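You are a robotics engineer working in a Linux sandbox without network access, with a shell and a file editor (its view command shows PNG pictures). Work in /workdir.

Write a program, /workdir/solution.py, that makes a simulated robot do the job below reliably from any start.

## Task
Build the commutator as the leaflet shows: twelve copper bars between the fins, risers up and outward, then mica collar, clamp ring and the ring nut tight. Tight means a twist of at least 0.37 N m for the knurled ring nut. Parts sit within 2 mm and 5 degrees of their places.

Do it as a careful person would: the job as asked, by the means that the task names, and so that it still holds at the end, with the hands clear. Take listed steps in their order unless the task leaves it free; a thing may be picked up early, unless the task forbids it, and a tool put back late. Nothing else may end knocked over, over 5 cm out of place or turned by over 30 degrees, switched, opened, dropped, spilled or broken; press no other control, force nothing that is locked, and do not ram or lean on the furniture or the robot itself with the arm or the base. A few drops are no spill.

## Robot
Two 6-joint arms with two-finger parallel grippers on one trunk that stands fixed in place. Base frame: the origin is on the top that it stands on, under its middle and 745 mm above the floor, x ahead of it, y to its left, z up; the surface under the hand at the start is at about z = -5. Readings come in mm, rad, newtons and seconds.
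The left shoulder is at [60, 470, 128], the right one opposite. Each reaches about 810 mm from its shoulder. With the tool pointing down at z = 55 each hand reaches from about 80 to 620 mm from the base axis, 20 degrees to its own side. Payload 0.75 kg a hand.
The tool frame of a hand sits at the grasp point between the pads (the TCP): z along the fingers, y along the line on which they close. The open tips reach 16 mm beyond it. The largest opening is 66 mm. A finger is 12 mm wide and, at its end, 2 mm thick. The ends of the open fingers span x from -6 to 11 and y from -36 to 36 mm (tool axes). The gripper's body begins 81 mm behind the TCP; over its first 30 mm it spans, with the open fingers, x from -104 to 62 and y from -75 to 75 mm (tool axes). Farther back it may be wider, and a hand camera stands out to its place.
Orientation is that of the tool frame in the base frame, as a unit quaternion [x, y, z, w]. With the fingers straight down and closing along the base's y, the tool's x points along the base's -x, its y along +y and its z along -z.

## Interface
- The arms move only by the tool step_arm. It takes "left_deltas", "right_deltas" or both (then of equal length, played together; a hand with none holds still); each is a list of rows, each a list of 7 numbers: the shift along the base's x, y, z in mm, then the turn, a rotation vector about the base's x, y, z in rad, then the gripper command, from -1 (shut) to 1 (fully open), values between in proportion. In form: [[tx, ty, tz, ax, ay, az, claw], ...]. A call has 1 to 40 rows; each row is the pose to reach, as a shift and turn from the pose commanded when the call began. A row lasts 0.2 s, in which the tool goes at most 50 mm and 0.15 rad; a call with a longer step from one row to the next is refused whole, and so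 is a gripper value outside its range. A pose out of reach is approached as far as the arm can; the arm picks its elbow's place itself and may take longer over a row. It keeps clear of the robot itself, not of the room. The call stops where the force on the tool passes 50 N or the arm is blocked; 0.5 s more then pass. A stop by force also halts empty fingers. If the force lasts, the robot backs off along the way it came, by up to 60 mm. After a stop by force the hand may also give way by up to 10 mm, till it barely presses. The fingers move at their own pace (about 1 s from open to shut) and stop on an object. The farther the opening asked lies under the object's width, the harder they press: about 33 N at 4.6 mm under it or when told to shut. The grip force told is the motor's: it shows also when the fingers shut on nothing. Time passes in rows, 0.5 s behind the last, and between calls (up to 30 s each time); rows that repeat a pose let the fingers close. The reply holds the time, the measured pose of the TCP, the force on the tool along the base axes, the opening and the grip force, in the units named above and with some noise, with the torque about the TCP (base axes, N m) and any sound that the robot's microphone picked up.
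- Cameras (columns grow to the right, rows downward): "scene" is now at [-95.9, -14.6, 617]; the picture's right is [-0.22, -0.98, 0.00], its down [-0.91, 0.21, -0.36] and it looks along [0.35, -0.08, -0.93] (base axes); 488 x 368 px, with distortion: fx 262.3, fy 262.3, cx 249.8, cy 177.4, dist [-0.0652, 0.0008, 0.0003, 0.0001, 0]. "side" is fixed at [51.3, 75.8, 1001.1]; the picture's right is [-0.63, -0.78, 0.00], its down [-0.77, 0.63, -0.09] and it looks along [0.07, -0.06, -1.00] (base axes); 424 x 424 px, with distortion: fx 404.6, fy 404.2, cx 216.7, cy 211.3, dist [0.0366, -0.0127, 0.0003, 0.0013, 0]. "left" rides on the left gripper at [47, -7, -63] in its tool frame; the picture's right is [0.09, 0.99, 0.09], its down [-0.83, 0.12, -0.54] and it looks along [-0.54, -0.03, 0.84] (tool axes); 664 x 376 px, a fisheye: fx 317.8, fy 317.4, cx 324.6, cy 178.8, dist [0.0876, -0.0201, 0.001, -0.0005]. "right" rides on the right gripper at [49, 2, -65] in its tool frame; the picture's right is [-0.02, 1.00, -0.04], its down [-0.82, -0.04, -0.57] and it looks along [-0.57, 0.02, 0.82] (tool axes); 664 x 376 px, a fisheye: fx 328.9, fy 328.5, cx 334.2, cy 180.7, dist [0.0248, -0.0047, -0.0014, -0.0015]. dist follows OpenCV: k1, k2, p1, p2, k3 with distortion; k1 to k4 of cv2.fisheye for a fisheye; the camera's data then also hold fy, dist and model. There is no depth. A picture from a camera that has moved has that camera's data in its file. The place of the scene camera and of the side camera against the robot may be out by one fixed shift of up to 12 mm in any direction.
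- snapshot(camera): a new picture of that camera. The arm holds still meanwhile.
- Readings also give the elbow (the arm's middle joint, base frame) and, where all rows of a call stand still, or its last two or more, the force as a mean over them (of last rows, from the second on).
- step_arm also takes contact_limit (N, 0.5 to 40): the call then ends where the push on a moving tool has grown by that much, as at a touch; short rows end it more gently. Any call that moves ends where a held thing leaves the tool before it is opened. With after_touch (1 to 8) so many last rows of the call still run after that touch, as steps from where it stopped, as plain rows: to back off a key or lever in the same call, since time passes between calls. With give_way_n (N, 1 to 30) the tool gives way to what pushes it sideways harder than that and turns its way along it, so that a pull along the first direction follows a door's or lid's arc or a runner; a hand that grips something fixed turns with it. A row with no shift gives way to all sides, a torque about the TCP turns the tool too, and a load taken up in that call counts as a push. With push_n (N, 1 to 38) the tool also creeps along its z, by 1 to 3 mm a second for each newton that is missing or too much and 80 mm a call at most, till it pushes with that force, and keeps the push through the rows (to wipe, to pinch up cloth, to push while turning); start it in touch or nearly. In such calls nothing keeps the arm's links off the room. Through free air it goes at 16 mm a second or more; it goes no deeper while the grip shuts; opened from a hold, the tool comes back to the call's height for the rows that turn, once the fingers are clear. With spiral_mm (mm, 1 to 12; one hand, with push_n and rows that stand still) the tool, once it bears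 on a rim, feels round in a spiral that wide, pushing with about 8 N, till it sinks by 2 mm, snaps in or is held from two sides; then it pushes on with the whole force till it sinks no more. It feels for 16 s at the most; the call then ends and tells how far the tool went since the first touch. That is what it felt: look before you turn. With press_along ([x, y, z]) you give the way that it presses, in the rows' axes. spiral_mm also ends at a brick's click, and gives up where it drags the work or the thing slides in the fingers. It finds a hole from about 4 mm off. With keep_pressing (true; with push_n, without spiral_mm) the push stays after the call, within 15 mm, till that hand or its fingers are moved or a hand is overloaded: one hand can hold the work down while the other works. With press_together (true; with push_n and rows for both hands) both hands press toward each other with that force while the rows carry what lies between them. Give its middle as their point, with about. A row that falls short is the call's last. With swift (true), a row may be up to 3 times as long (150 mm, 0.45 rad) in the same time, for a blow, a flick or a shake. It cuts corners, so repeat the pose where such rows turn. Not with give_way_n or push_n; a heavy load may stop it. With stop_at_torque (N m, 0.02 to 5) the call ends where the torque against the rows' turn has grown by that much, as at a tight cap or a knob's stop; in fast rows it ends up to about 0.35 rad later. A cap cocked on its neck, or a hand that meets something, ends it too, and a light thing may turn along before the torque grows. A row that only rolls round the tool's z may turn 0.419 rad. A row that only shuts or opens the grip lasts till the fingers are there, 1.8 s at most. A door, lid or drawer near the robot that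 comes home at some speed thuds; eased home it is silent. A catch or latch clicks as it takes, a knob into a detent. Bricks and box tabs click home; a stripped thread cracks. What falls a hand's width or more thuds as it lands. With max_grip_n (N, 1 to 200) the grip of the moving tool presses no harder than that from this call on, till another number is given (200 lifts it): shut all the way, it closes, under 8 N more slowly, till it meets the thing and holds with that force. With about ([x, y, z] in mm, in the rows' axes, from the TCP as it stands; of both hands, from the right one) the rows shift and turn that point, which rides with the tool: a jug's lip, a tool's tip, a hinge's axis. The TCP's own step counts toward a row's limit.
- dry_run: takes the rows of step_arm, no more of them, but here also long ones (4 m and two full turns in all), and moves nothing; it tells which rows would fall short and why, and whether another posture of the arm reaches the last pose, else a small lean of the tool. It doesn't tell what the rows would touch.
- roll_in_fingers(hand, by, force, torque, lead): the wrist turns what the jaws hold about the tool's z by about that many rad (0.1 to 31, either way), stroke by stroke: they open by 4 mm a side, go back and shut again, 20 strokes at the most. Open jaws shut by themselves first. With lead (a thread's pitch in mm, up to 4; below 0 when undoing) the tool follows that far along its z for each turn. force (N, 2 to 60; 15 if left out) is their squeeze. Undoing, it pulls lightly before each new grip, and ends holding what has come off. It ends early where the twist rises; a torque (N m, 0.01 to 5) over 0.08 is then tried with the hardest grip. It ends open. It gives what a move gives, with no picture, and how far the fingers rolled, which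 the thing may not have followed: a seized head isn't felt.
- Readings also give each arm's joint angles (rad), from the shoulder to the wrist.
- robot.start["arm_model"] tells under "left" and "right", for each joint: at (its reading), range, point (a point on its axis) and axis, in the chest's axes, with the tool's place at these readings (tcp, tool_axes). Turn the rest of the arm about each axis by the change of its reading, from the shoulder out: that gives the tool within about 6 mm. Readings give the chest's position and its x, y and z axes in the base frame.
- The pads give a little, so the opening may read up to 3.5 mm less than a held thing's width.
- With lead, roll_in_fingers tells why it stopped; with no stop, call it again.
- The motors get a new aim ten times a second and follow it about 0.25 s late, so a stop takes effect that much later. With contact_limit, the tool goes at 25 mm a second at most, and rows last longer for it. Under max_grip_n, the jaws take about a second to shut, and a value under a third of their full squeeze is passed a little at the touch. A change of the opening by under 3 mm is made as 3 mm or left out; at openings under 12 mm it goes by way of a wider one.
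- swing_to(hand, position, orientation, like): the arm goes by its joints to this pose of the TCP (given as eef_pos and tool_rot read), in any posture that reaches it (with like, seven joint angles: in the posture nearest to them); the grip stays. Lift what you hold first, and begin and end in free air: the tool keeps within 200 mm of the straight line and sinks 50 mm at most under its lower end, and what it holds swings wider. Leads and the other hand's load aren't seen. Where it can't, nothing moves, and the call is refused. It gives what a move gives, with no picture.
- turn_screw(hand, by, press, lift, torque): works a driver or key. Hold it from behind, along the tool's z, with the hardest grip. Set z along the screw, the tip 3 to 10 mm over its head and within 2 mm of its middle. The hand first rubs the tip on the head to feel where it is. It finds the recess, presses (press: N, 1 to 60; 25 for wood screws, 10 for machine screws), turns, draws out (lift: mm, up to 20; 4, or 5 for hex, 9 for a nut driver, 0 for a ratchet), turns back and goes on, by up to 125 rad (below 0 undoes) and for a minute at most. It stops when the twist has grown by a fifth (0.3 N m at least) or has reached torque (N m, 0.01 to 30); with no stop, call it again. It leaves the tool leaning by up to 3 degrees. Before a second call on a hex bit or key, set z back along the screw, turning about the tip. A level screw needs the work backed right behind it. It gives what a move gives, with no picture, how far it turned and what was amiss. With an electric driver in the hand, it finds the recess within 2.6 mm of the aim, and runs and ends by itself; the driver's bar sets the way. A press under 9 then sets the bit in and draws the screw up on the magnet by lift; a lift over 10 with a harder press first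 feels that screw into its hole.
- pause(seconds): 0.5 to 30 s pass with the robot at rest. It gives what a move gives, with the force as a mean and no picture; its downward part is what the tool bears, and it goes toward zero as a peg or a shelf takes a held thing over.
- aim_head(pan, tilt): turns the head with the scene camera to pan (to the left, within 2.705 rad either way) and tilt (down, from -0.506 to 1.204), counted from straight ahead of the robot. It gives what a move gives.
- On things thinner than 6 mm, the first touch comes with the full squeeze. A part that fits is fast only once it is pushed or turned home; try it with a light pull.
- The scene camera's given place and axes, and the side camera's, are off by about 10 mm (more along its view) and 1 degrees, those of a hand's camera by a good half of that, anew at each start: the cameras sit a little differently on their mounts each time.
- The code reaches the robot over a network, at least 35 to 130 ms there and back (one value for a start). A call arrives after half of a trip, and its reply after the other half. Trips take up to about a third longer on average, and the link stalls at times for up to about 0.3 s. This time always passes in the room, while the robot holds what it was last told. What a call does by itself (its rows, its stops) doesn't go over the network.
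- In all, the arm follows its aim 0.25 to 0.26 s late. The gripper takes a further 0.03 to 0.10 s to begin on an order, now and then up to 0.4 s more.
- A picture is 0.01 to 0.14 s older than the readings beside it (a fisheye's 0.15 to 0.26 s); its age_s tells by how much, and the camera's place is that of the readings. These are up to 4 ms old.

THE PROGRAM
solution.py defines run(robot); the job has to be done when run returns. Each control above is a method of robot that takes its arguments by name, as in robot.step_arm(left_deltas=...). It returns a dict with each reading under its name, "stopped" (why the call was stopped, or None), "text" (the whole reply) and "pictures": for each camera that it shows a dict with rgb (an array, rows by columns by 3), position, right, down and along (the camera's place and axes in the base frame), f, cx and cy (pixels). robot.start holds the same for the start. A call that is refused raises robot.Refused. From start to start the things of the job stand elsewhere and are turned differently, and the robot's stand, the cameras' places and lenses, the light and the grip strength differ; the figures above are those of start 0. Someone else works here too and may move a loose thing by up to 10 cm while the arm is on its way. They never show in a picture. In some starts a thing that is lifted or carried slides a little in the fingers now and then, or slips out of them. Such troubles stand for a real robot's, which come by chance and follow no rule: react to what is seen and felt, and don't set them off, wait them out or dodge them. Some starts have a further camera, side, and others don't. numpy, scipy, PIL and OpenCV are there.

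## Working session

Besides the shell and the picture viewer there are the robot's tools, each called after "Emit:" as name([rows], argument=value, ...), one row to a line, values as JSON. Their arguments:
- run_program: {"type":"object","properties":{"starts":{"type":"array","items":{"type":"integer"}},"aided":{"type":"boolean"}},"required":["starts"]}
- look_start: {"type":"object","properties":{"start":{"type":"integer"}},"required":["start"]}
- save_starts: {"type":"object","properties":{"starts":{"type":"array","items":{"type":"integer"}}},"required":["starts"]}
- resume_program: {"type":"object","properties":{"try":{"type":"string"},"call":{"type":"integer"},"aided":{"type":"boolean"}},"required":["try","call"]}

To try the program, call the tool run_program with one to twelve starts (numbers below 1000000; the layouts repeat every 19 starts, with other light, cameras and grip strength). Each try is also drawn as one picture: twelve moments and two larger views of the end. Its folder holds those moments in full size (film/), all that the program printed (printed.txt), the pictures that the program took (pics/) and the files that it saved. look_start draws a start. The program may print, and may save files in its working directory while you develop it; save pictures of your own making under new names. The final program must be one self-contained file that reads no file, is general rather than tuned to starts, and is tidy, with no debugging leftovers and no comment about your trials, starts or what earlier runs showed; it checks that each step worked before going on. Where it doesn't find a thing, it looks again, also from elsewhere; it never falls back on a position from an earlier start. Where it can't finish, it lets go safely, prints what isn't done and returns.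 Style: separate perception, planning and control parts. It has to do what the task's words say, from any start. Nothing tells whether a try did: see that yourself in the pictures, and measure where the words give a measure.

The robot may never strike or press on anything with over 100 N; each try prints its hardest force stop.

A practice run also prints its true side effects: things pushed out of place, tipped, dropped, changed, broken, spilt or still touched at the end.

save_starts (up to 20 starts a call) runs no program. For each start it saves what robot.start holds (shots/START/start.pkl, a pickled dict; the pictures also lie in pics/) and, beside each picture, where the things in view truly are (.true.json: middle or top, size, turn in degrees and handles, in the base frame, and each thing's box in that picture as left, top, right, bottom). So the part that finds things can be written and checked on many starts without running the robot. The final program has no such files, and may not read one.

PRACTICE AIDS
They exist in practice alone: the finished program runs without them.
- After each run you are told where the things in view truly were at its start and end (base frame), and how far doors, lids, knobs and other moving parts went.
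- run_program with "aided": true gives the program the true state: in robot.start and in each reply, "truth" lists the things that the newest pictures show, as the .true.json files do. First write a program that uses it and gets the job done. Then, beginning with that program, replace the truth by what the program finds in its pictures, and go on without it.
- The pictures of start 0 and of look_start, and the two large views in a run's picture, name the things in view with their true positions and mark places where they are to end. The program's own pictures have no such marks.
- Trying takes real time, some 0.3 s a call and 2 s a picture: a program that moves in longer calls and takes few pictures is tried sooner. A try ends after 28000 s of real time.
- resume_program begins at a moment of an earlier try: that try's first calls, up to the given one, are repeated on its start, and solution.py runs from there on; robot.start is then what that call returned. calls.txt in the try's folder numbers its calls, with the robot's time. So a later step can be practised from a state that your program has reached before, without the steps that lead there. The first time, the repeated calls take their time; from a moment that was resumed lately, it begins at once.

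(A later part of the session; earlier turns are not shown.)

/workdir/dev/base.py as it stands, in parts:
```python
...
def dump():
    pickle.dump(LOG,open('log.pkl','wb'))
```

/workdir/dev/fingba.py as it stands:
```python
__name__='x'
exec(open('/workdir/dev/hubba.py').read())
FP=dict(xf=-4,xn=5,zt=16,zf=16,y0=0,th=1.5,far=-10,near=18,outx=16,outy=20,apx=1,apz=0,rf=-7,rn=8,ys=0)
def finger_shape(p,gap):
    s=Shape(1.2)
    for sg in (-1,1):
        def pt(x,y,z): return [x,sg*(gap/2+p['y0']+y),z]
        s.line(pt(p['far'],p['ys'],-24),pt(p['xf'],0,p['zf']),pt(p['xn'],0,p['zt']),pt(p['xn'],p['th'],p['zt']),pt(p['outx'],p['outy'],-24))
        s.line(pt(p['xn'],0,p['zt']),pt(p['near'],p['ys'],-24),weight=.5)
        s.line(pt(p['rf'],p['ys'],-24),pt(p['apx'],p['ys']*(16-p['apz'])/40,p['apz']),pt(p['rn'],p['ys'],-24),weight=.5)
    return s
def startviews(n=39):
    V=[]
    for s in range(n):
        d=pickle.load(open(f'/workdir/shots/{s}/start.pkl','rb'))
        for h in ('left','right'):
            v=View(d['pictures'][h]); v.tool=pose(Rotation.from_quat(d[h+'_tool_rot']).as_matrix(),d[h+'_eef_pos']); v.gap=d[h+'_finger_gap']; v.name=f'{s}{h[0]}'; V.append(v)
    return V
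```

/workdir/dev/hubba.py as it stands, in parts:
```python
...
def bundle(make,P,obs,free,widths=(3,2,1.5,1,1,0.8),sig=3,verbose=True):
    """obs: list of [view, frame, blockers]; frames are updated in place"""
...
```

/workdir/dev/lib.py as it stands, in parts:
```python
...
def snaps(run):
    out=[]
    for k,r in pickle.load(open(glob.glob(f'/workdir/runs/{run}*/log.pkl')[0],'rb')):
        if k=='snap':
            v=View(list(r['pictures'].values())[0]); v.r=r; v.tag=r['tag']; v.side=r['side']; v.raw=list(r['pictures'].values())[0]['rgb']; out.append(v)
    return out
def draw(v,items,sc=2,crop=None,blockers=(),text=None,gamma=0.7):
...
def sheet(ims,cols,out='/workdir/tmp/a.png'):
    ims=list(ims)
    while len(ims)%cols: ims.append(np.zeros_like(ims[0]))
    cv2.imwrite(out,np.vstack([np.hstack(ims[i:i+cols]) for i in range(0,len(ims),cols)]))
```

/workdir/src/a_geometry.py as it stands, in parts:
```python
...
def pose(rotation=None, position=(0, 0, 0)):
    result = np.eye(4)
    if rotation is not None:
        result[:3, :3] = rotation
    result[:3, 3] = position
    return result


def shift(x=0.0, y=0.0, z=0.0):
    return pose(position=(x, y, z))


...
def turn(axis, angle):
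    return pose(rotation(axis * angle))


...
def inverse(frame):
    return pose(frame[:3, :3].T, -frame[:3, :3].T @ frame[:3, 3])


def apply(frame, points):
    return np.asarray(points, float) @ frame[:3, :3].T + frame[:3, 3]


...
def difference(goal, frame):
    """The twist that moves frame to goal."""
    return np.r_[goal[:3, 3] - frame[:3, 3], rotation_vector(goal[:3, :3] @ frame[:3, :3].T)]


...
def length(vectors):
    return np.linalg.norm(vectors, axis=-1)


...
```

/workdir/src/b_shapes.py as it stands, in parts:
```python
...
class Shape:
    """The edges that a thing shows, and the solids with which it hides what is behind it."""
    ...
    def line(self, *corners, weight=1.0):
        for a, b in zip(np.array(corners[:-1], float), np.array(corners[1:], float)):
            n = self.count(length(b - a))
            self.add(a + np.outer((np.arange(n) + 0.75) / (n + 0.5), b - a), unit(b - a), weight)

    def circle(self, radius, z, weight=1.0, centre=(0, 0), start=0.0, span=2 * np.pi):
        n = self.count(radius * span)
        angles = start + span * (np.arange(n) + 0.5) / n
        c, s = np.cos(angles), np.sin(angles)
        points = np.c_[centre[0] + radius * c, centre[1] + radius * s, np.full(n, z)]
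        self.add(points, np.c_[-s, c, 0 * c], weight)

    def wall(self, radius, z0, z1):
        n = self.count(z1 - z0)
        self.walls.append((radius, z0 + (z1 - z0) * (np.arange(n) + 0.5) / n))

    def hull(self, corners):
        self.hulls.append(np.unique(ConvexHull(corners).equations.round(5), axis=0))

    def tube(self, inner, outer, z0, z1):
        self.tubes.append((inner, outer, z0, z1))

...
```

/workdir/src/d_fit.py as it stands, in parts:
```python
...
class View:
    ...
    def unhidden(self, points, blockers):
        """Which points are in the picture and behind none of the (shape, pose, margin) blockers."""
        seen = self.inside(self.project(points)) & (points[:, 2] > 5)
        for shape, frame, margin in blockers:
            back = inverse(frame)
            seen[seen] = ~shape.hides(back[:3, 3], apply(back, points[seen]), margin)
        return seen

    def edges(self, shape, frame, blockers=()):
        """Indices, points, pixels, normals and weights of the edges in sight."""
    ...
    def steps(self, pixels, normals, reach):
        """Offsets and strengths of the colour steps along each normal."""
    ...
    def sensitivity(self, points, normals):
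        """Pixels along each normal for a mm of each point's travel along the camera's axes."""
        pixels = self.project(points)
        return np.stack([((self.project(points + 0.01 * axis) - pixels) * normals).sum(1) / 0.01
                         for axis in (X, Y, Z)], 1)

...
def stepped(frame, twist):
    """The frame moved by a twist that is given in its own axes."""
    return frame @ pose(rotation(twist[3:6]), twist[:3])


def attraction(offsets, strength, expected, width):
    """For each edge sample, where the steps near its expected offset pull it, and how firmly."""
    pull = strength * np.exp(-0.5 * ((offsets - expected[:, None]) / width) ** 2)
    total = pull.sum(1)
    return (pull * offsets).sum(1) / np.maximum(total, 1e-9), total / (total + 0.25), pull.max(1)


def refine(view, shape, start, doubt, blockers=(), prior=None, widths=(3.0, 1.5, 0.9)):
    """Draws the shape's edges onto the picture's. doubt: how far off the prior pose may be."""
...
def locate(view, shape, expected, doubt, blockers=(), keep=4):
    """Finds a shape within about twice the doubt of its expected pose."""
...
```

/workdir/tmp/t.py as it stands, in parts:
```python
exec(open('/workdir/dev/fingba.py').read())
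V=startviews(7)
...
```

View /workdir/tmp/a.png

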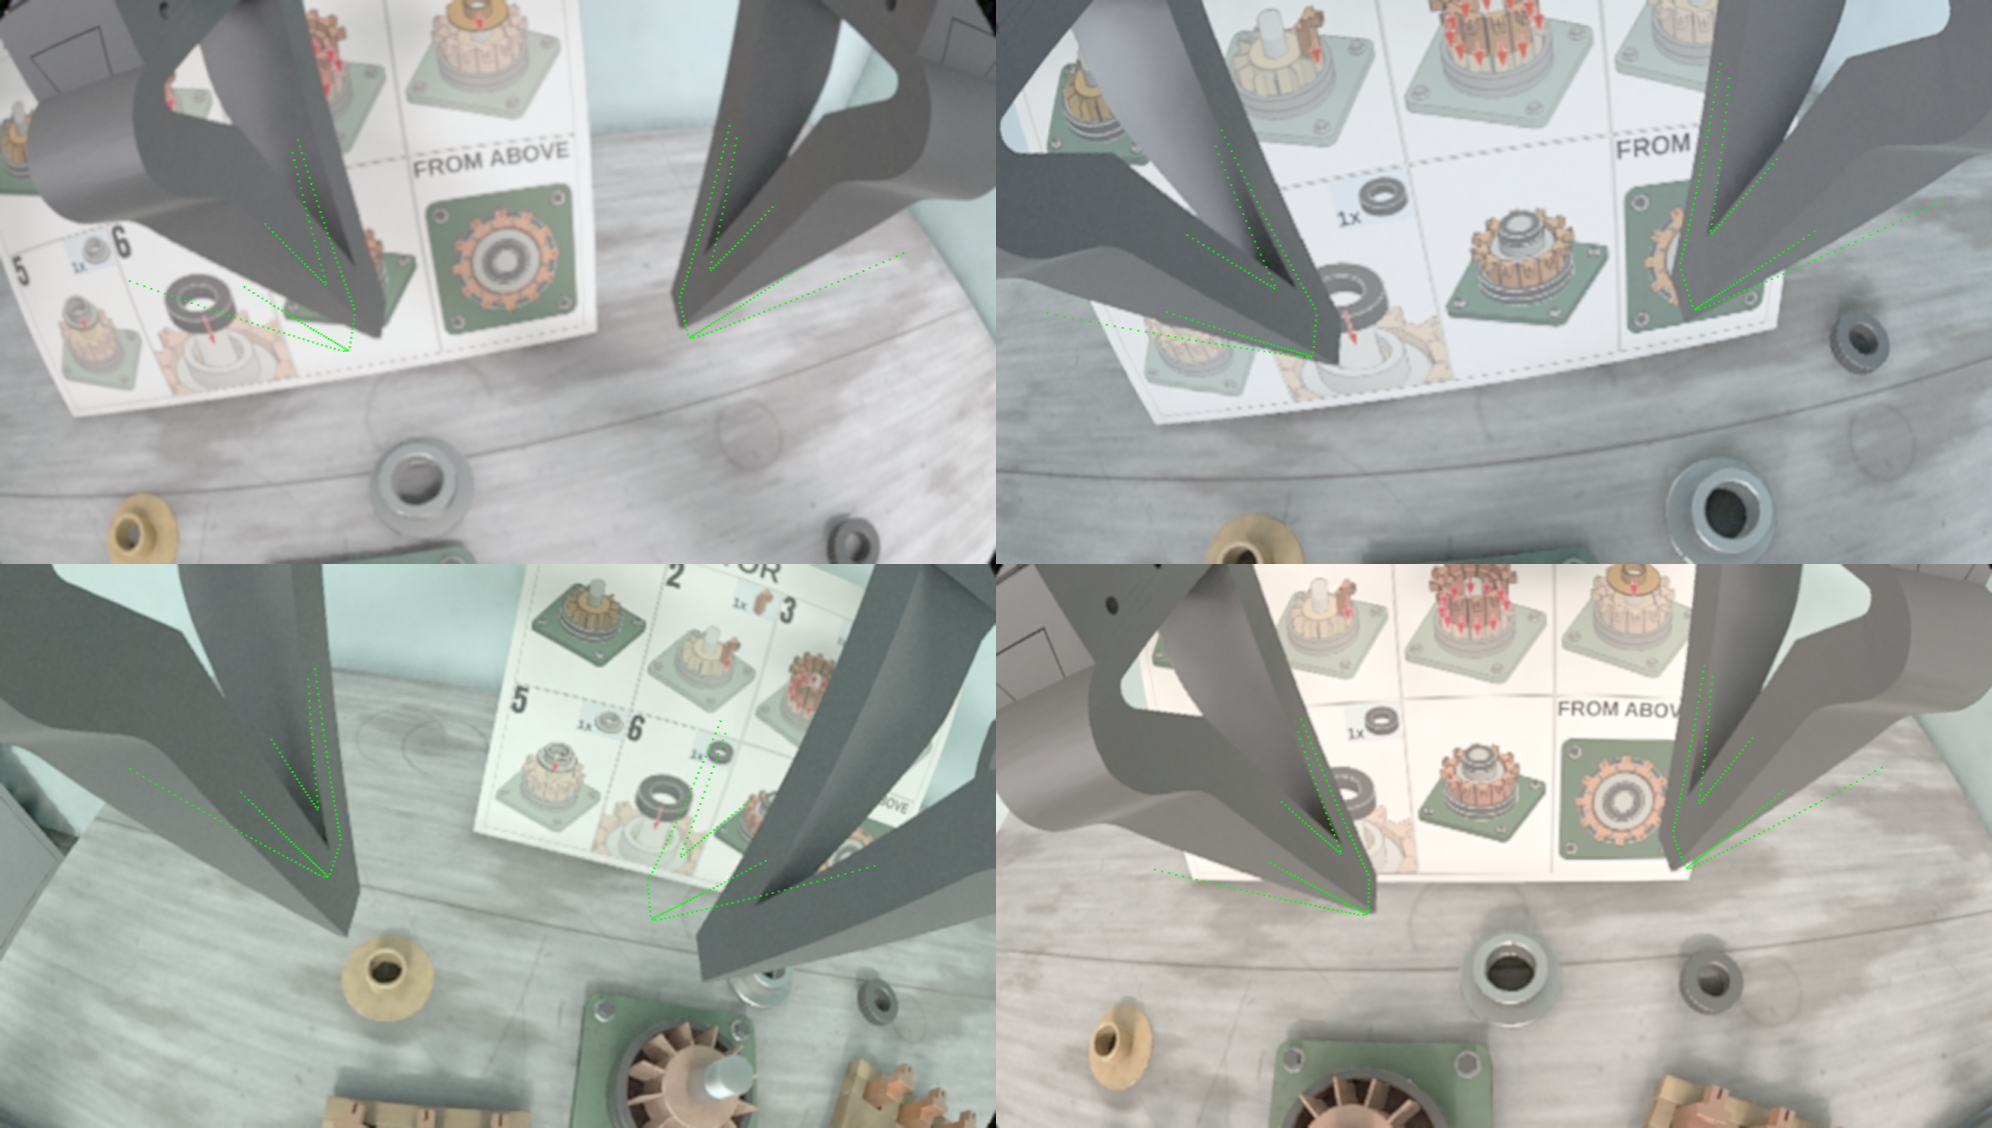

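```bash
cd /workdir; cat > dev/fingba2.py <<'E'
exec(open('/workdir/dev/fingba.py').read())
FP=dict(xf=-4,xn=5,zt=16,zf=16,y0=0,th=1.5,far=-10,near=16,outx=16,outy=13,apx=1,apz=0,rf=-5,rn=8,ys=0)
def finger_shape(p,gap,inner=True):
    s=Shape(1.2)
    for sg in (-1,1):
        def pt(x,y,z): return np.array([x,sg*(gap/2+p['y0']+y),z])
        def ext(a,b,k): return a+(b-a)*k
        tf,tn,to=pt(p['xf'],0,p['zf']),pt(p['xn'],0,p['zt']),pt(p['xn'],p['th'],p['zt'])
        s.line(ext(tf,pt(p['far'],p['ys'],-24),1.4),tf); s.line(tf,tn,to,weight=3); s.line(to,ext(to,pt(p['outx'],p['outy'],-24),1.1))
        if inner and gap>20:
            s.line(tn,pt(p['near'],p['ys'],-24),weight=.5)
            s.line(pt(p['rf'],p['ys'],-24),pt(p['apx'],p['ys']*(16-p['apz'])/40,p['apz']),pt(p['rn'],p['ys'],-24),weight=.5)
    return s
if 1:
    V=[v for v in snaps('005') if v.tag=='finger']
    for v in V: v.tool=pose(v.r['R'],v.r['p']); v.gap=v.r['gap']; v.name='6'+v.side[0]
    print([v.gap for v in V])
    V=[v for v in V if v.gap>5]
    V+=startviews()
    cams={}
    for v in V: cams.setdefault(v.name,[]).append(v)
    def init(inner):
        out={}
        for n,vs in cams.items():
            v=vs[0]; e=inverse(v.given)@v.tool
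            f=locate(v,finger_shape(FP,v.gap,inner),e,[9,9,9,.012,.012,.012])
            out[n]=f
        print(np.round([f.score for f in out.values()],2)); return {n:f.frame for n,f in out.items()}
    def ba(F,names,free,widths):
        for width in widths:
            data=[]
            for ci,n in enumerate(names):
                for v in cams[n]:
                    counts=[]; orig=Shape.count
                    def rec(self,e): k=orig(self,e); counts.append(k); return k
                    Shape.count=rec; sh=finger_shape(FP,v.gap); alts=[]
                    for k in free:
                        it=iter(counts); Shape.count=lambda self,e: next(it)
                        alts.append(finger_shape(dict(FP,**{k:FP[k]+0.01}),v.gap))
                    Shape.count=orig; fr=F[n]
                    idx,pts,px,nr,w=v.edges(sh,fr); off,st=v.steps(px,nr,np.ceil(3*width))
                    al=v.sensitivity(pts,nr)@fr[:3,:3]; own=sh.points[idx]
                    Jp=np.stack([((a.points[idx]-own)*al).sum(1)/0.01 for a in alts],1)
                    data.append((ci,np.c_[al,np.cross(own,al),Jp],off,st,w))
            n=len(names); m=len(free); x=np.zeros(6*n+m)
            for it in range(8):
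                pr=np.array([1/25,1/25,1/25,1e4,1e4,1e4])
                H=np.diag(np.r_[np.tile(pr,n),np.full(m,1/9)]); g=np.zeros(len(x)); sc=[]
                for ci,nm in enumerate(names): v=cams[nm][0]; g[6*ci:6*ci+6]=pr*difference(inverse(F[nm])@inverse(v.given)@v.tool,np.eye(4))
                for (i,J,off,st,w) in data:
                    ii=np.r_[6*i:6*i+6,6*n:6*n+m]
                    t,f,su=attraction(off,st,J@x[ii],width); W=J.T*(w*f/width**2)
                    H[np.ix_(ii,ii)]+=W@J; g[ii]+=W@t; sc.append(w@su/w.sum())
                x=np.linalg.solve(H,g)
            for i,nm in enumerate(names): F[nm]=stepped(F[nm],x[6*i:6*i+6])
            for j,k in enumerate(free): FP[k]=float(FP[k]+x[6*n+j])
        print(np.mean(sc),{k:round(v,2) for k,v in FP.items()})
    F=init(False); free=[k for k in FP if k not in('y0','ys')]
    ba(F,['6l','6r'],free,(8,6,4,3,2,1.5,1))
    F=init(True); ba(F,list(cams),free,(3,2,1.5,1,1))
    F=init(True); ba(F,list(cams),list(FP),(2,1.5,1,1,.8,.8,.7,.7))
    E=np.array([difference(inverse(F[n]),inverse(cams[n][0].tool)@cams[n][0].given) for n in cams])*[1,1,1,57.3,57.3,57.3]
    print(E.mean(0),E.std(0),np.abs(E).max(0)); print(E[:2])
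    C=np.array([inverse(F[n])[:3,3] for n in cams]); print(C.min(0),C.max(0),C.std(0))
    print([ (difference(inverse(cams[n][0].given)@cams[n][0].tool@inverse(F[n]),np.eye(4))*[1,1,1,57.3,57.3,57.3]) for n in ('6l','6r')])
    pickle.dump((FP,F),open('tmp/fing.pkl','wb'))
    sheet([draw(v,[(finger_shape(FP,v.gap),F[v.name])],1.5,gamma=.45) for v in [V[i] for i in (0,3,6,11)]],2)
E
time python3 dev/fingba2.py
```

```text
[65.9, 43.0, 23.0, 12.0, 0.0, 65.9, 43.0, 23.0, 12.0, 0.0]
[0.75 0.92 0.77 0.9  0.82 0.81 0.84 0.81 0.86 0.9  0.84 0.82 0.71 0.86 0.76 0.84 0.65 0.9  0.9  0.77 0.82 0.81 0.67 0.63 0.77 0.87 0.89 0.89 0.87 0.9  0.71 0.71 0.74 0.79 0.76 0.91 0.9  0.78 0.74
 0.85 0.82 0.75 0.71 0.73 0.69 0.67 0.74 0.76 0.67 0.89 0.88 0.79 0.85 0.74 0.75 0.71 0.71 0.68 0.73 0.73 0.75 0.75 0.82 0.88 0.75 0.74 0.8  0.84 0.7  0.92 0.78 0.81 0.73 0.83 0.82 0.68 0.74 0.72]
0.640845223568044 {'xf': -1.09, 'xn': 8.82, 'zt': 15.79, 'zf': 16.24, 'y0': 0, 'th': 1.44, 'far': -7.39, 'near': 18.64, 'outx': 17.3, 'outy': 17.14, 'apx': -2.07, 'apz': 8.57, 'rf': -7.51, 'rn': 10.8, 'ys': 0}
[0.73 0.87 0.72 0.79 0.81 0.82 0.86 0.81 0.8  0.84 0.85 0.78 0.7  0.86 0.73 0.85 0.68 0.86 0.83 0.83 0.85 0.79 0.64 0.6  0.82 0.85 0.88 0.84 0.77 0.83 0.68 0.68 0.72 0.81 0.64 0.88 0.84 0.81 0.75
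 0.84 0.84 0.72 0.7  0.7  0.71 0.69 0.78 0.8  0.67 0.79 0.8  0.78 0.82 0.78 0.76 0.7  0.7  0.67 0.83 0.72 0.74 0.77 0.82 0.82 0.77 0.78 0.8  0.81 0.66 0.83 0.78 0.84 0.79 0.78 0.84 0.68 0.67 0.69]
0.831688131927865 {'xf': -1.18, 'xn': 8.72, 'zt': 15.37, 'zf': 15.5, 'y0': 0, 'th': 1.6, 'far': -7.76, 'near': 18.84, 'outx': 19.21, 'outy': 11.6, 'apx': -1.46, 'apz': 13.76, 'rf': -7.77, 'rn': 10.29, 'ys': 0}
[0.85 0.89 0.88 0.8  0.83 0.81 0.88 0.86 0.78 0.83 0.9  0.88 0.89 0.83 0.89 0.86 0.85 0.85 0.81 0.88 0.88 0.86 0.82 0.73 0.88 0.86 0.83 0.87 0.79 0.86 0.89 0.87 0.86 0.89 0.8  0.8  0.88 0.88 0.89
 0.89 0.89 0.84 0.88 0.79 0.79 0.83 0.9  0.88 0.81 0.8  0.79 0.83 0.82 0.89 0.88 0.88 0.83 0.86 0.88 0.8  0.84 0.85 0.87 0.87 0.84 0.88 0.88 0.88 0.8  0.84 0.88 0.92 0.88 0.89 0.89 0.82 0.87 0.88]
0.8594767456319702 {'xf': -1.08, 'xn': 8.79, 'zt': 15.87, 'zf': 16.0, 'y0': -0.06, 'th': 1.58, 'far': -15.62, 'near': 16.51, 'outx': 16.73, 'outy': 19.11, 'apx': -1.13, 'apz': 15.86, 'rf': -15.61, 'rn': 6.92, 'ys': 4.04}
[-0.021  0.84   0.717 -0.084  0.015 -0.04 ] [5.55  3.514 6.075 0.367 0.374 0.377] [11.858 10.779 12.853  1.034  0.978  1.099]
[[-9.599  9.141  3.625  0.61  -0.38  -0.066]
 [ 7.694 -0.263 -6.87   0.153 -0.12  -0.128]]
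[ 32.265  -9.643 -77.553] [ 61.417  12.007 -50.717] [6.186 4.678 6.198]
[array([ 8.142,  6.625,  8.869, -0.309, -0.493, -0.427]), array([ -0.495,  -2.42 , -10.018,  -0.124,  -0.036,  -0.194])]
real	0m44.839s
user	0m44.097s
sys	0m3.796s
```

View /workdir/tmp/a.png

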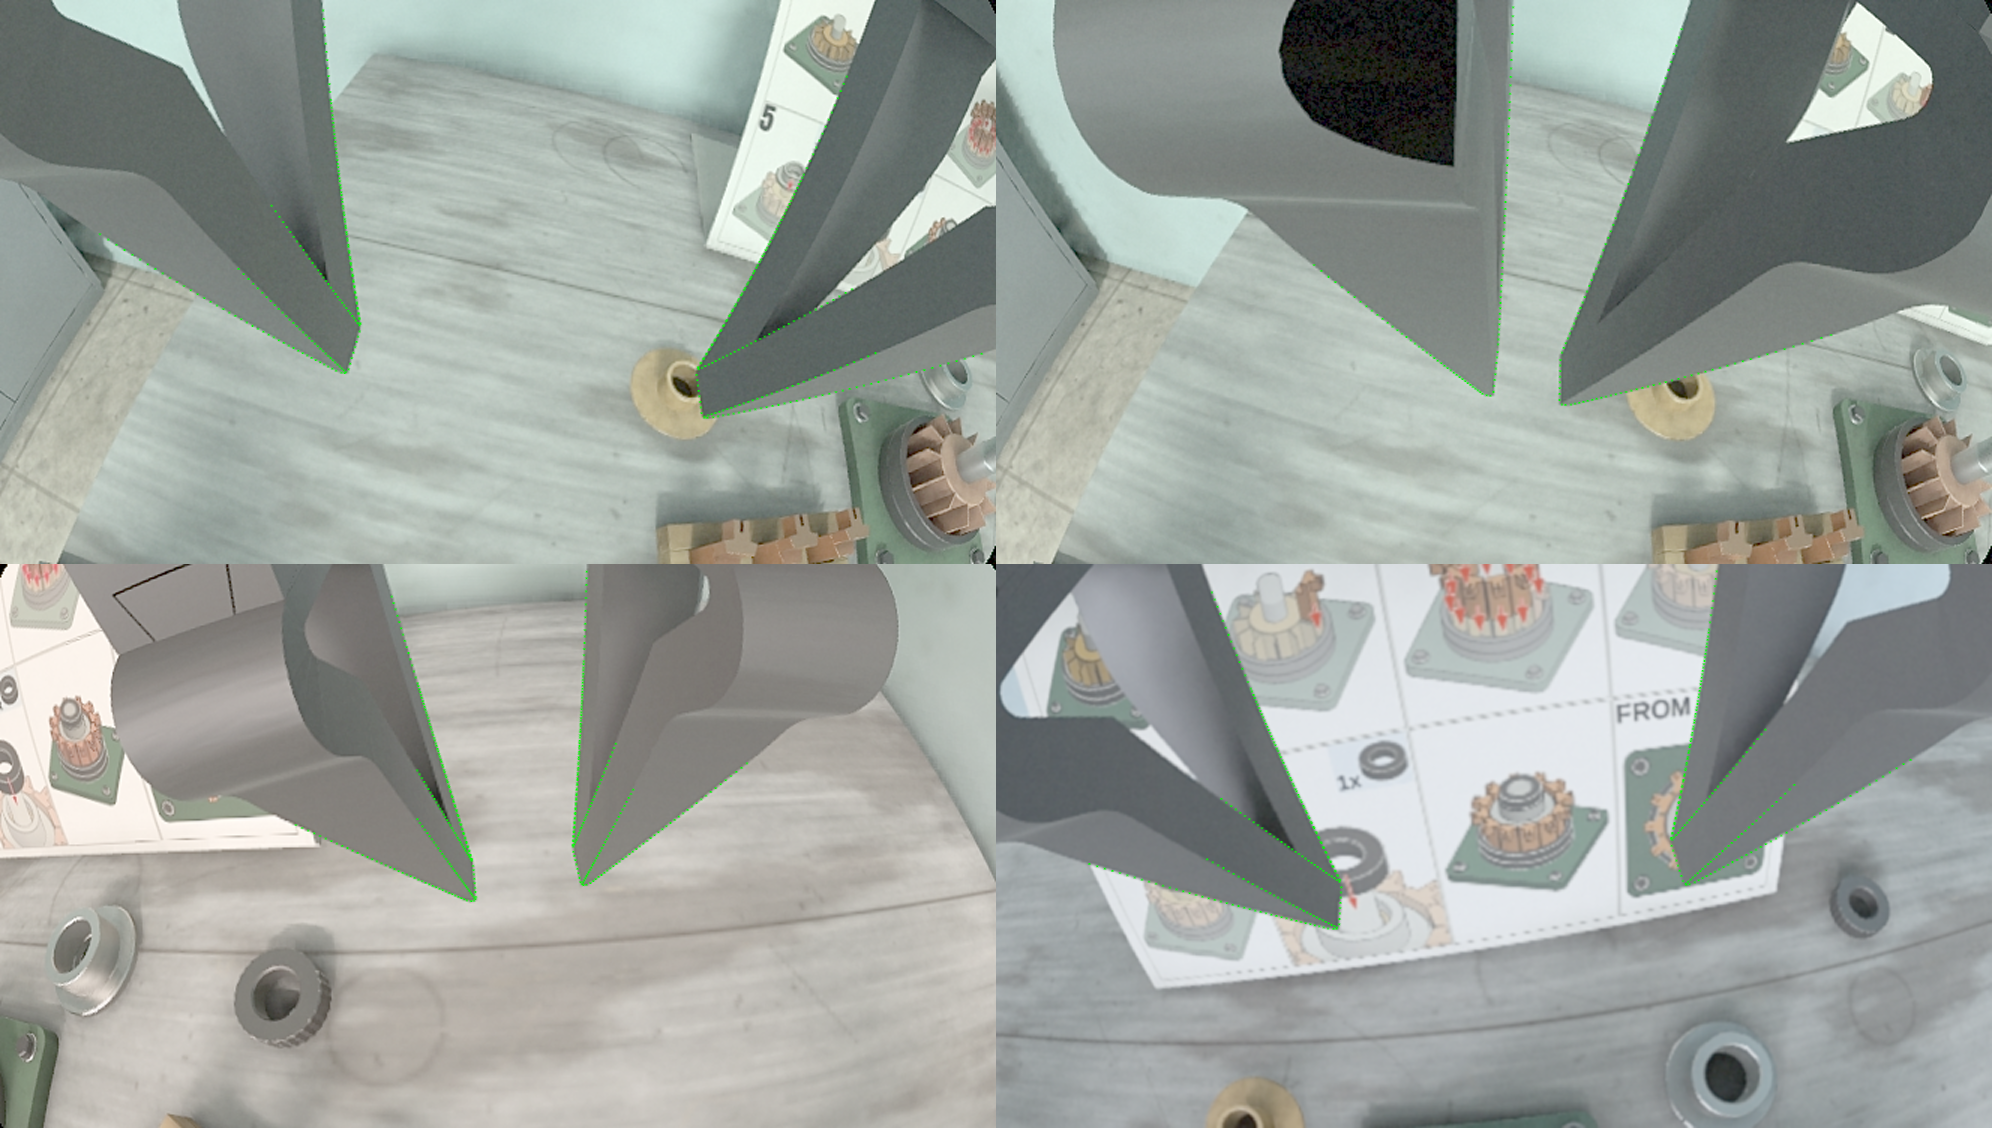

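```bash
cd /workdir; cat > dev/barba.py <<'E'
__name__='x'
exec(open('/workdir/dev/hubba.py').read())
FP,F=pickle.load(open('/workdir/tmp/fing.pkl','rb'))
def finger_block(gap):
    s=Shape()
    for sg in (-1,1):
        s.hull([[x,sg*(gap/2+y),z] for x,y,z in [(-1.1,0,16),(8.8,0,16),(-1.1,1.6,16),(8.8,1.6,16),(-26,7,-54),(22.5,7,-54),(22.5,32,-54),(-26,32,-54)]])
    return s
def prep(v):
    v.grip=F['6'+v.side[0]]; v.pose=pose(v.r['R'],v.r['p'])@inverse(v.grip); v.fb=[(finger_block(v.r['gap']),v.grip,0.8)]; return v
BP=dict(h=50,xi=-15.5,xs=-6.5,zs=37,wo=10.7,wi=6.5,rl=11.5,rw=4.5,rz=38,sw=1.2,sx=5,sz=44,bo=0,bs=0,bi=0,low=12.5)
def bar_shape(p):
    s=Shape(1.0); h,xi,xs,zs,wo,wi,rl,rw,rz,sw,sx,sz,lo=[p[k] for k in 'h xi xs zs wo wi rl rw rz sw sx sz low'.split()]
    ws=wo+(wi-wo)*xs/xi; xr=p['bo']*(1-rw/wo)
    for g in (-1,1):
        s.line([xs+p['bs'],0,h],[xs,g*ws,h],[0,g*wo,h],[xr,g*rw,h],[rl,g*rw,h],[rl,g*sw,h],[sx,g*sw,h],[sx,0,h])
        s.line([0,g*wo,h],[0,g*wo,lo]); s.line([xs,g*ws,h],[xs,g*ws,zs],[xi,g*wi,zs],[xi,g*wi,lo]); s.line([xi,g*wi,zs],[xi+p['bi'],0,zs]); s.line([xs,g*ws,zs],[xs+p['bs'],0,zs],weight=.5)
        s.line([rl,g*rw,h],[rl,g*rw,rz],[xr,g*rw,rz]); s.line([rl,g*rw,rz],[rl,0,rz]); s.line([xr,g*rw,h],[xr,g*rw,rz],weight=.5); s.line([rl,g*sw,h],[rl,g*sw,sz],[rl,0,sz],weight=.5)
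    s.hull([[x,g*w,z] for x,w in ((0,wo),(xi+max(0,p['bi']),wi)) for g in(-1,1) for z in (0,zs)])
    s.hull([[x,g*w,z] for x,w in ((0,wo),(xs+max(0,p['bs']),ws)) for g in(-1,1) for z in (0,h)])
    s.hull(list(itertools.product((-1,rl),(-rw,rw),(rz,h))))
    return s
if 1:
    V=[prep(v) for v in snaps('005') if v.tag=='bar']
    T=json.load(open('shots/6/pics/000_scene.true.json'))['things'][:12]
    W=[shift(*b['centre'][:2],-2)@turn(Z,b['yaw']*DEG)@shift(2,0,0) for b in T]
    for rnd in range(2):
        sh=bar_shape(BP); obs=[]
        for v in V:
            C=shift(230,-200,20)@turn(X,-1.6*DEG)@shift(-230,200,-20)@v.pose if v.side=='right' else shift(230,130,20)@turn(X,-2*DEG)@shift(-230,-130,-20)@v.pose
            E=[inverse(C)@w for w in W]; fs={}
            for i,e in enumerate(E):
                if length(e[:3,3])>190 or not v.unhidden(apply(e,[[0,0,45]]),v.fb)[0]: continue
                f=locate(v,sh,e,[5,5,5,.02,.02,.05],v.fb); fs[i]=f
            for i,f in fs.items():
                bl=v.fb+[(sh,g.frame,0.3) for j,g in fs.items() if j!=i]
                f=refine(v,sh,f.frame,[5,5,5,.02,.02,.05],bl,E[i])
                if f.score>0.55 and f.sight>90: obs.append([v,f.frame,bl])
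        print(len(obs))
        bundle(bar_shape,BP,obs,[k for k in BP if k not in('h','low','wo','sw')],widths=(3,2,1.5,1,1))
        bundle(bar_shape,BP,obs,[k for k in BP if k not in('h','low','wo')],widths=(.8,.7,.7))
    sh=bar_shape(BP); pickle.dump(BP,open('tmp/bar.pkl','wb'))
    obs.sort(key=lambda o:length(o[1][:3,3]))
    sheet([draw(v,[(sh,fr)],3,(330,400),bl) for v,fr,bl in obs[:18]],6)
E
time python3 dev/barba.py
```

```text
31
[0.8  0.73 0.8  0.78 0.83 0.81 0.85 0.78 0.75 0.8  0.63 0.76 0.73 0.85 0.79 0.77 0.72 0.72 0.88 0.84 0.78 0.77 0.87 0.77 0.79 0.84 0.81 0.85 0.89 0.85 0.85]
{'h': 50, 'xi': -15.15, 'xs': -6.63, 'zs': 35.94, 'wo': 10.7, 'wi': 6.77, 'rl': 12.3, 'rw': 5.09, 'rz': 38.0, 'sw': 1.2, 'sx': 5.48, 'sz': 43.33, 'bo': 2.08, 'bs': 0.08, 'bi': 0.14, 'low': 12.5}
[0.76 0.68 0.8  0.72 0.82 0.79 0.83 0.71 0.75 0.75 0.6  0.75 0.69 0.81 0.74 0.68 0.67 0.69 0.88 0.82 0.76 0.74 0.85 0.76 0.75 0.8  0.75 0.81 0.87 0.83 0.84]
{'h': 50, 'xi': -15.13, 'xs': -6.62, 'zs': 35.72, 'wo': 10.7, 'wi': 6.78, 'rl': 12.3, 'rw': 5.08, 'rz': 37.98, 'sw': 1.02, 'sx': 5.49, 'sz': 43.23, 'bo': 2.16, 'bs': 0.05, 'bi': -0.11, 'low': 12.5}
32
[0.81 0.73 0.8  0.79 0.85 0.81 0.87 0.79 0.75 0.81 0.63 0.76 0.72 0.68 0.85 0.8  0.77 0.72 0.73 0.9  0.85 0.79 0.78 0.88 0.79 0.79 0.86 0.82 0.86 0.91 0.87 0.87]
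{'h': 50, 'xi': -15.1, 'xs': -6.63, 'zs': 35.95, 'wo': 10.7, 'wi': 6.75, 'rl': 12.27, 'rw': 5.08, 'rz': 38.01, 'sw': 1.02, 'sx': 5.47, 'sz': 43.32, 'bo': 2.06, 'bs': 0.09, 'bi': 0.08, 'low': 12.5}
[0.76 0.68 0.8  0.72 0.82 0.79 0.83 0.7  0.74 0.75 0.6  0.75 0.7  0.68 0.81 0.75 0.68 0.67 0.69 0.88 0.82 0.76 0.74 0.85 0.76 0.75 0.8  0.75 0.81 0.87 0.83 0.83]
{'h': 50, 'xi': -15.13, 'xs': -6.63, 'zs': 35.74, 'wo': 10.7, 'wi': 6.78, 'rl': 12.3, 'rw': 5.08, 'rz': 37.99, 'sw': 1.02, 'sx': 5.49, 'sz': 43.24, 'bo': 2.15, 'bs': 0.04, 'bi': -0.13, 'low': 12.5}
real	0m4.378s
user	0m4.281s
sys	0m0.262s
```

View /workdir/tmp/a.png

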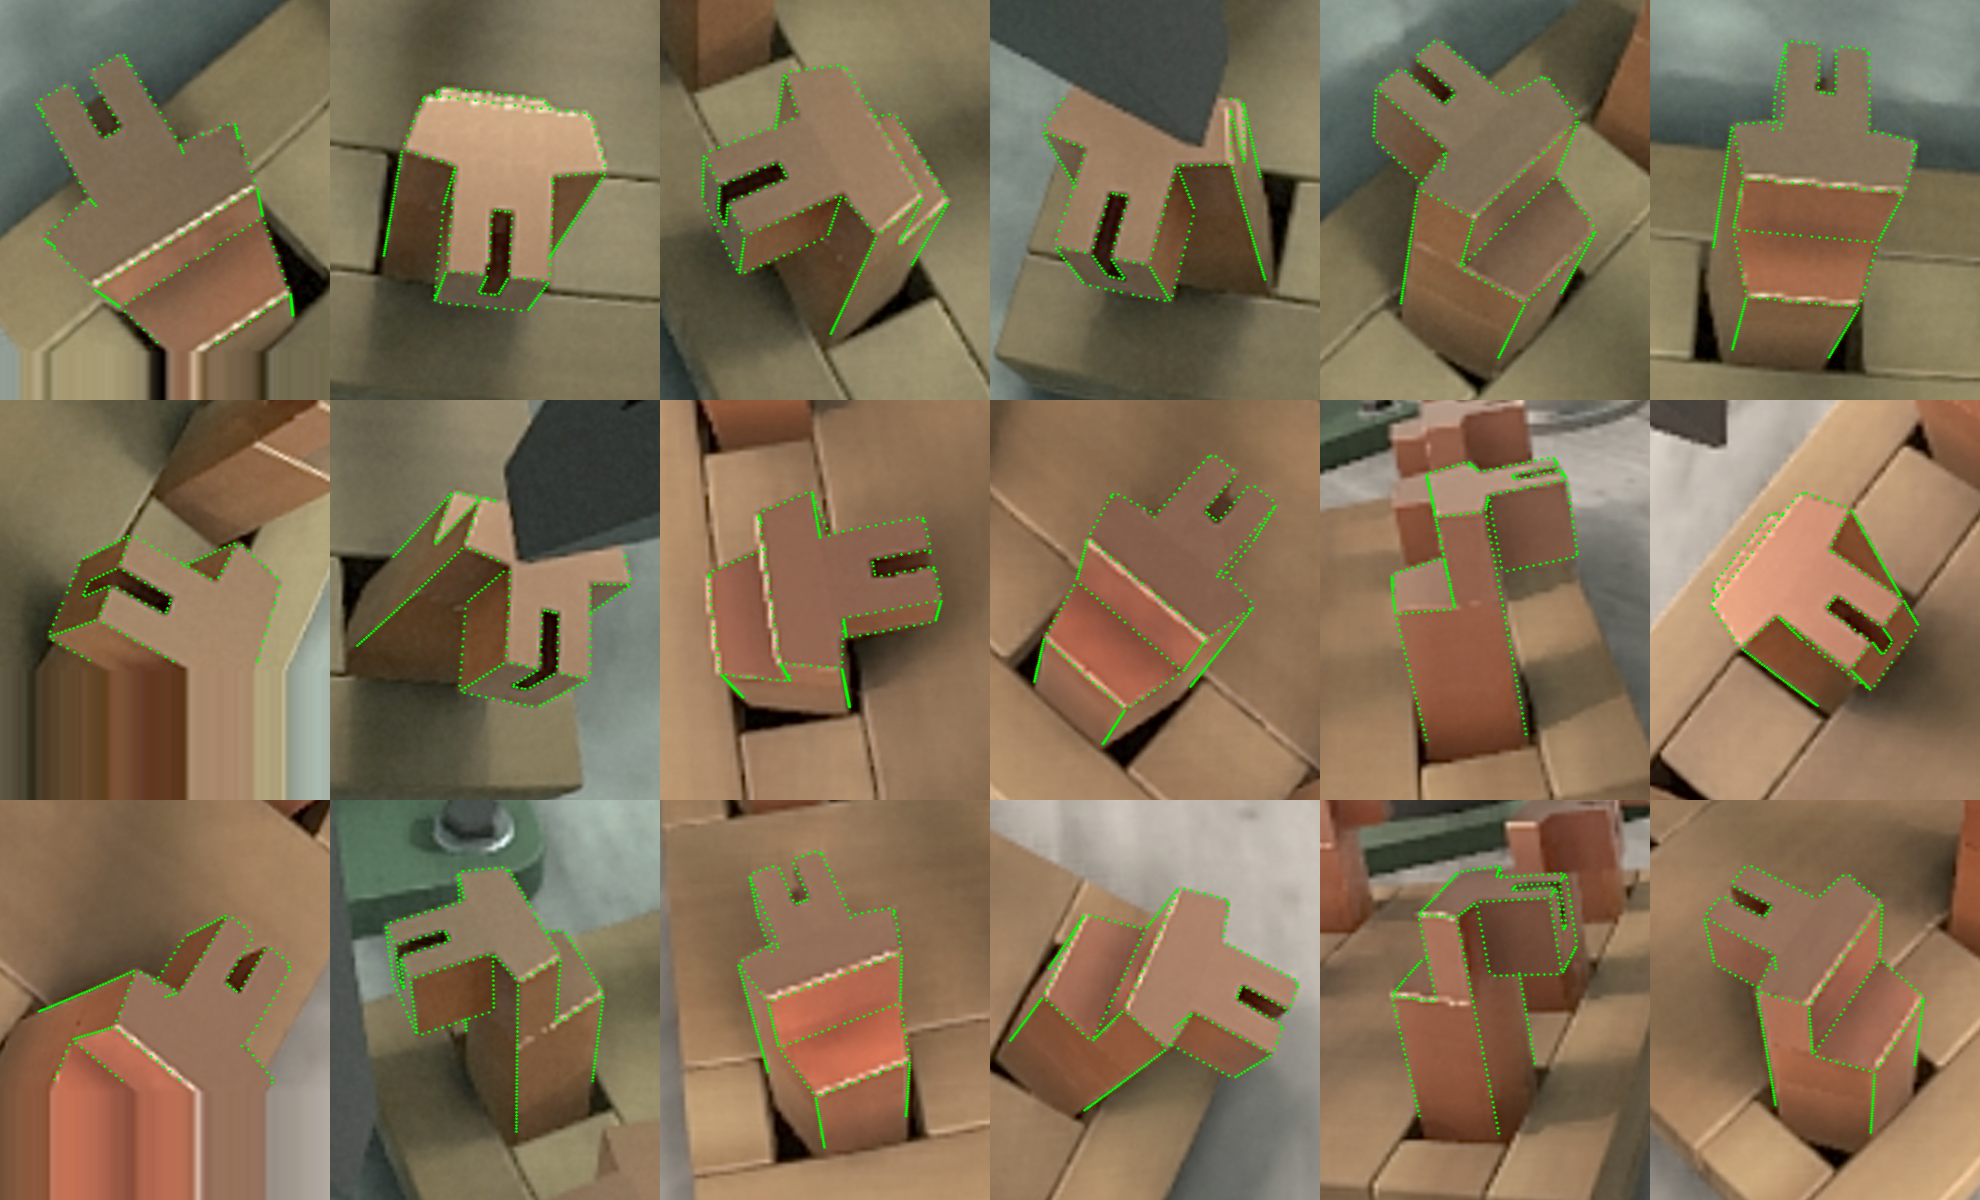

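```bash
cd /workdir; cat > dev/ringba.py <<'E'
exec(open('/workdir/dev/barba.py').read().split('if 1:')[0])
def ring_shape(p):
    s=Shape(1.5)
    s.circle(p['bore'],p['h']); s.circle(p['neck'],p['h']); s.circle(p['neck'],p['ft'],weight=.5); s.wall(p['neck'],p['ft'],p['h']); s.circle(p['bore'],p['bz'],weight=.5)
    s.tube(p['bore'],p['neck'],max(0,p['bz']),p['h'])
    if 'flange' in p:
        s.circle(p['flange'],p['fe']); s.circle(p['flange'],p['fb']); s.tube(p['neck']-.5,p['flange'],p['fb'],min(p['fe'],p['ft']))
    return s
ims=[]
for tag,c,p,fixed in (('collar',(351,177),dict(bore=12.8,neck=15.8,h=20,ft=2,fe=2,fb=0,bz=0,flange=36.6),('flange','h')),('ring',(378,-147),dict(bore=16.5,neck=24,h=24,ft=5,fe=4,fb=0,bz=0,flange=36.4),('flange','h')),('nut',(344,-287),dict(bore=12.3,neck=23.3,h=13,ft=0,bz=0),('neck','h'))):
    V=[prep(v) for v in snaps('005') if v.tag==tag]
    for rnd in range(3):
        obs=[]
        for v in V:
            C=shift(*c,0)@turn(X,-1.6*DEG)@shift(-c[0],-c[1],0)@v.pose; v.C=C
            f=locate(v,ring_shape(p),inverse(C)@shift(*c,-8),[6,6,6,.02,.02,1e-3],v.fb); obs.append([v,f.frame,v.fb])
        bundle(ring_shape,p,obs,[k for k in p if k not in fixed+('fb','fe')],widths=(4,3,2,1.5),verbose=False)
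        bundle(ring_shape,p,obs,[k for k in p if k not in fixed],widths=(1.5,1,1,.8),verbose=rnd==2)
    for v,fr,_ in obs: W=v.C@fr; print(W[:3,3],np.degrees(W[:2,2]))
    ims+=[draw(v,[(ring_shape(p),fr)],2,(390,350),bl) for v,fr,bl in obs]
sheet(ims,5)
E
python3 dev/ringba.py
```

```text
[0.82 0.79 0.74 0.77]
{'bore': 12.86, 'neck': 16.36, 'h': 20, 'ft': 2.04, 'fe': 2.1, 'fb': 2.1, 'bz': 1.88, 'flange': 36.6}
[350.886 181.494 -10.178] [0.402 0.621]
[351.962 182.212  -8.232] [-0.06  -0.352]
[352.112 180.357 -12.791] [1.134 0.954]
[351.678 171.897  -6.493] [1.095 3.176]
[0.77 0.76 0.72]
{'bore': 16.95, 'neck': 24.89, 'h': 24, 'ft': 6.6, 'fe': 5.25, 'fb': 1.41, 'bz': 1.73, 'flange': 36.4}
[ 375.694 -141.691   -8.73 ] [-0.54  -0.328]
[ 373.383 -141.622   -9.53 ] [ 1.014 -0.041]
[ 378.271 -143.155   -5.748] [-1.698  1.51 ]
[0.68 0.68 0.78]
{'bore': 12.58, 'neck': 23.3, 'h': 13, 'ft': 1.03, 'bz': 1.58}
[ 344.292 -282.122  -11.317] [-2.084  0.407]
[ 344.082 -281.368  -12.556] [-12.027   1.734]
[ 345.683 -283.165   -7.462] [-1.697  2.075]
```

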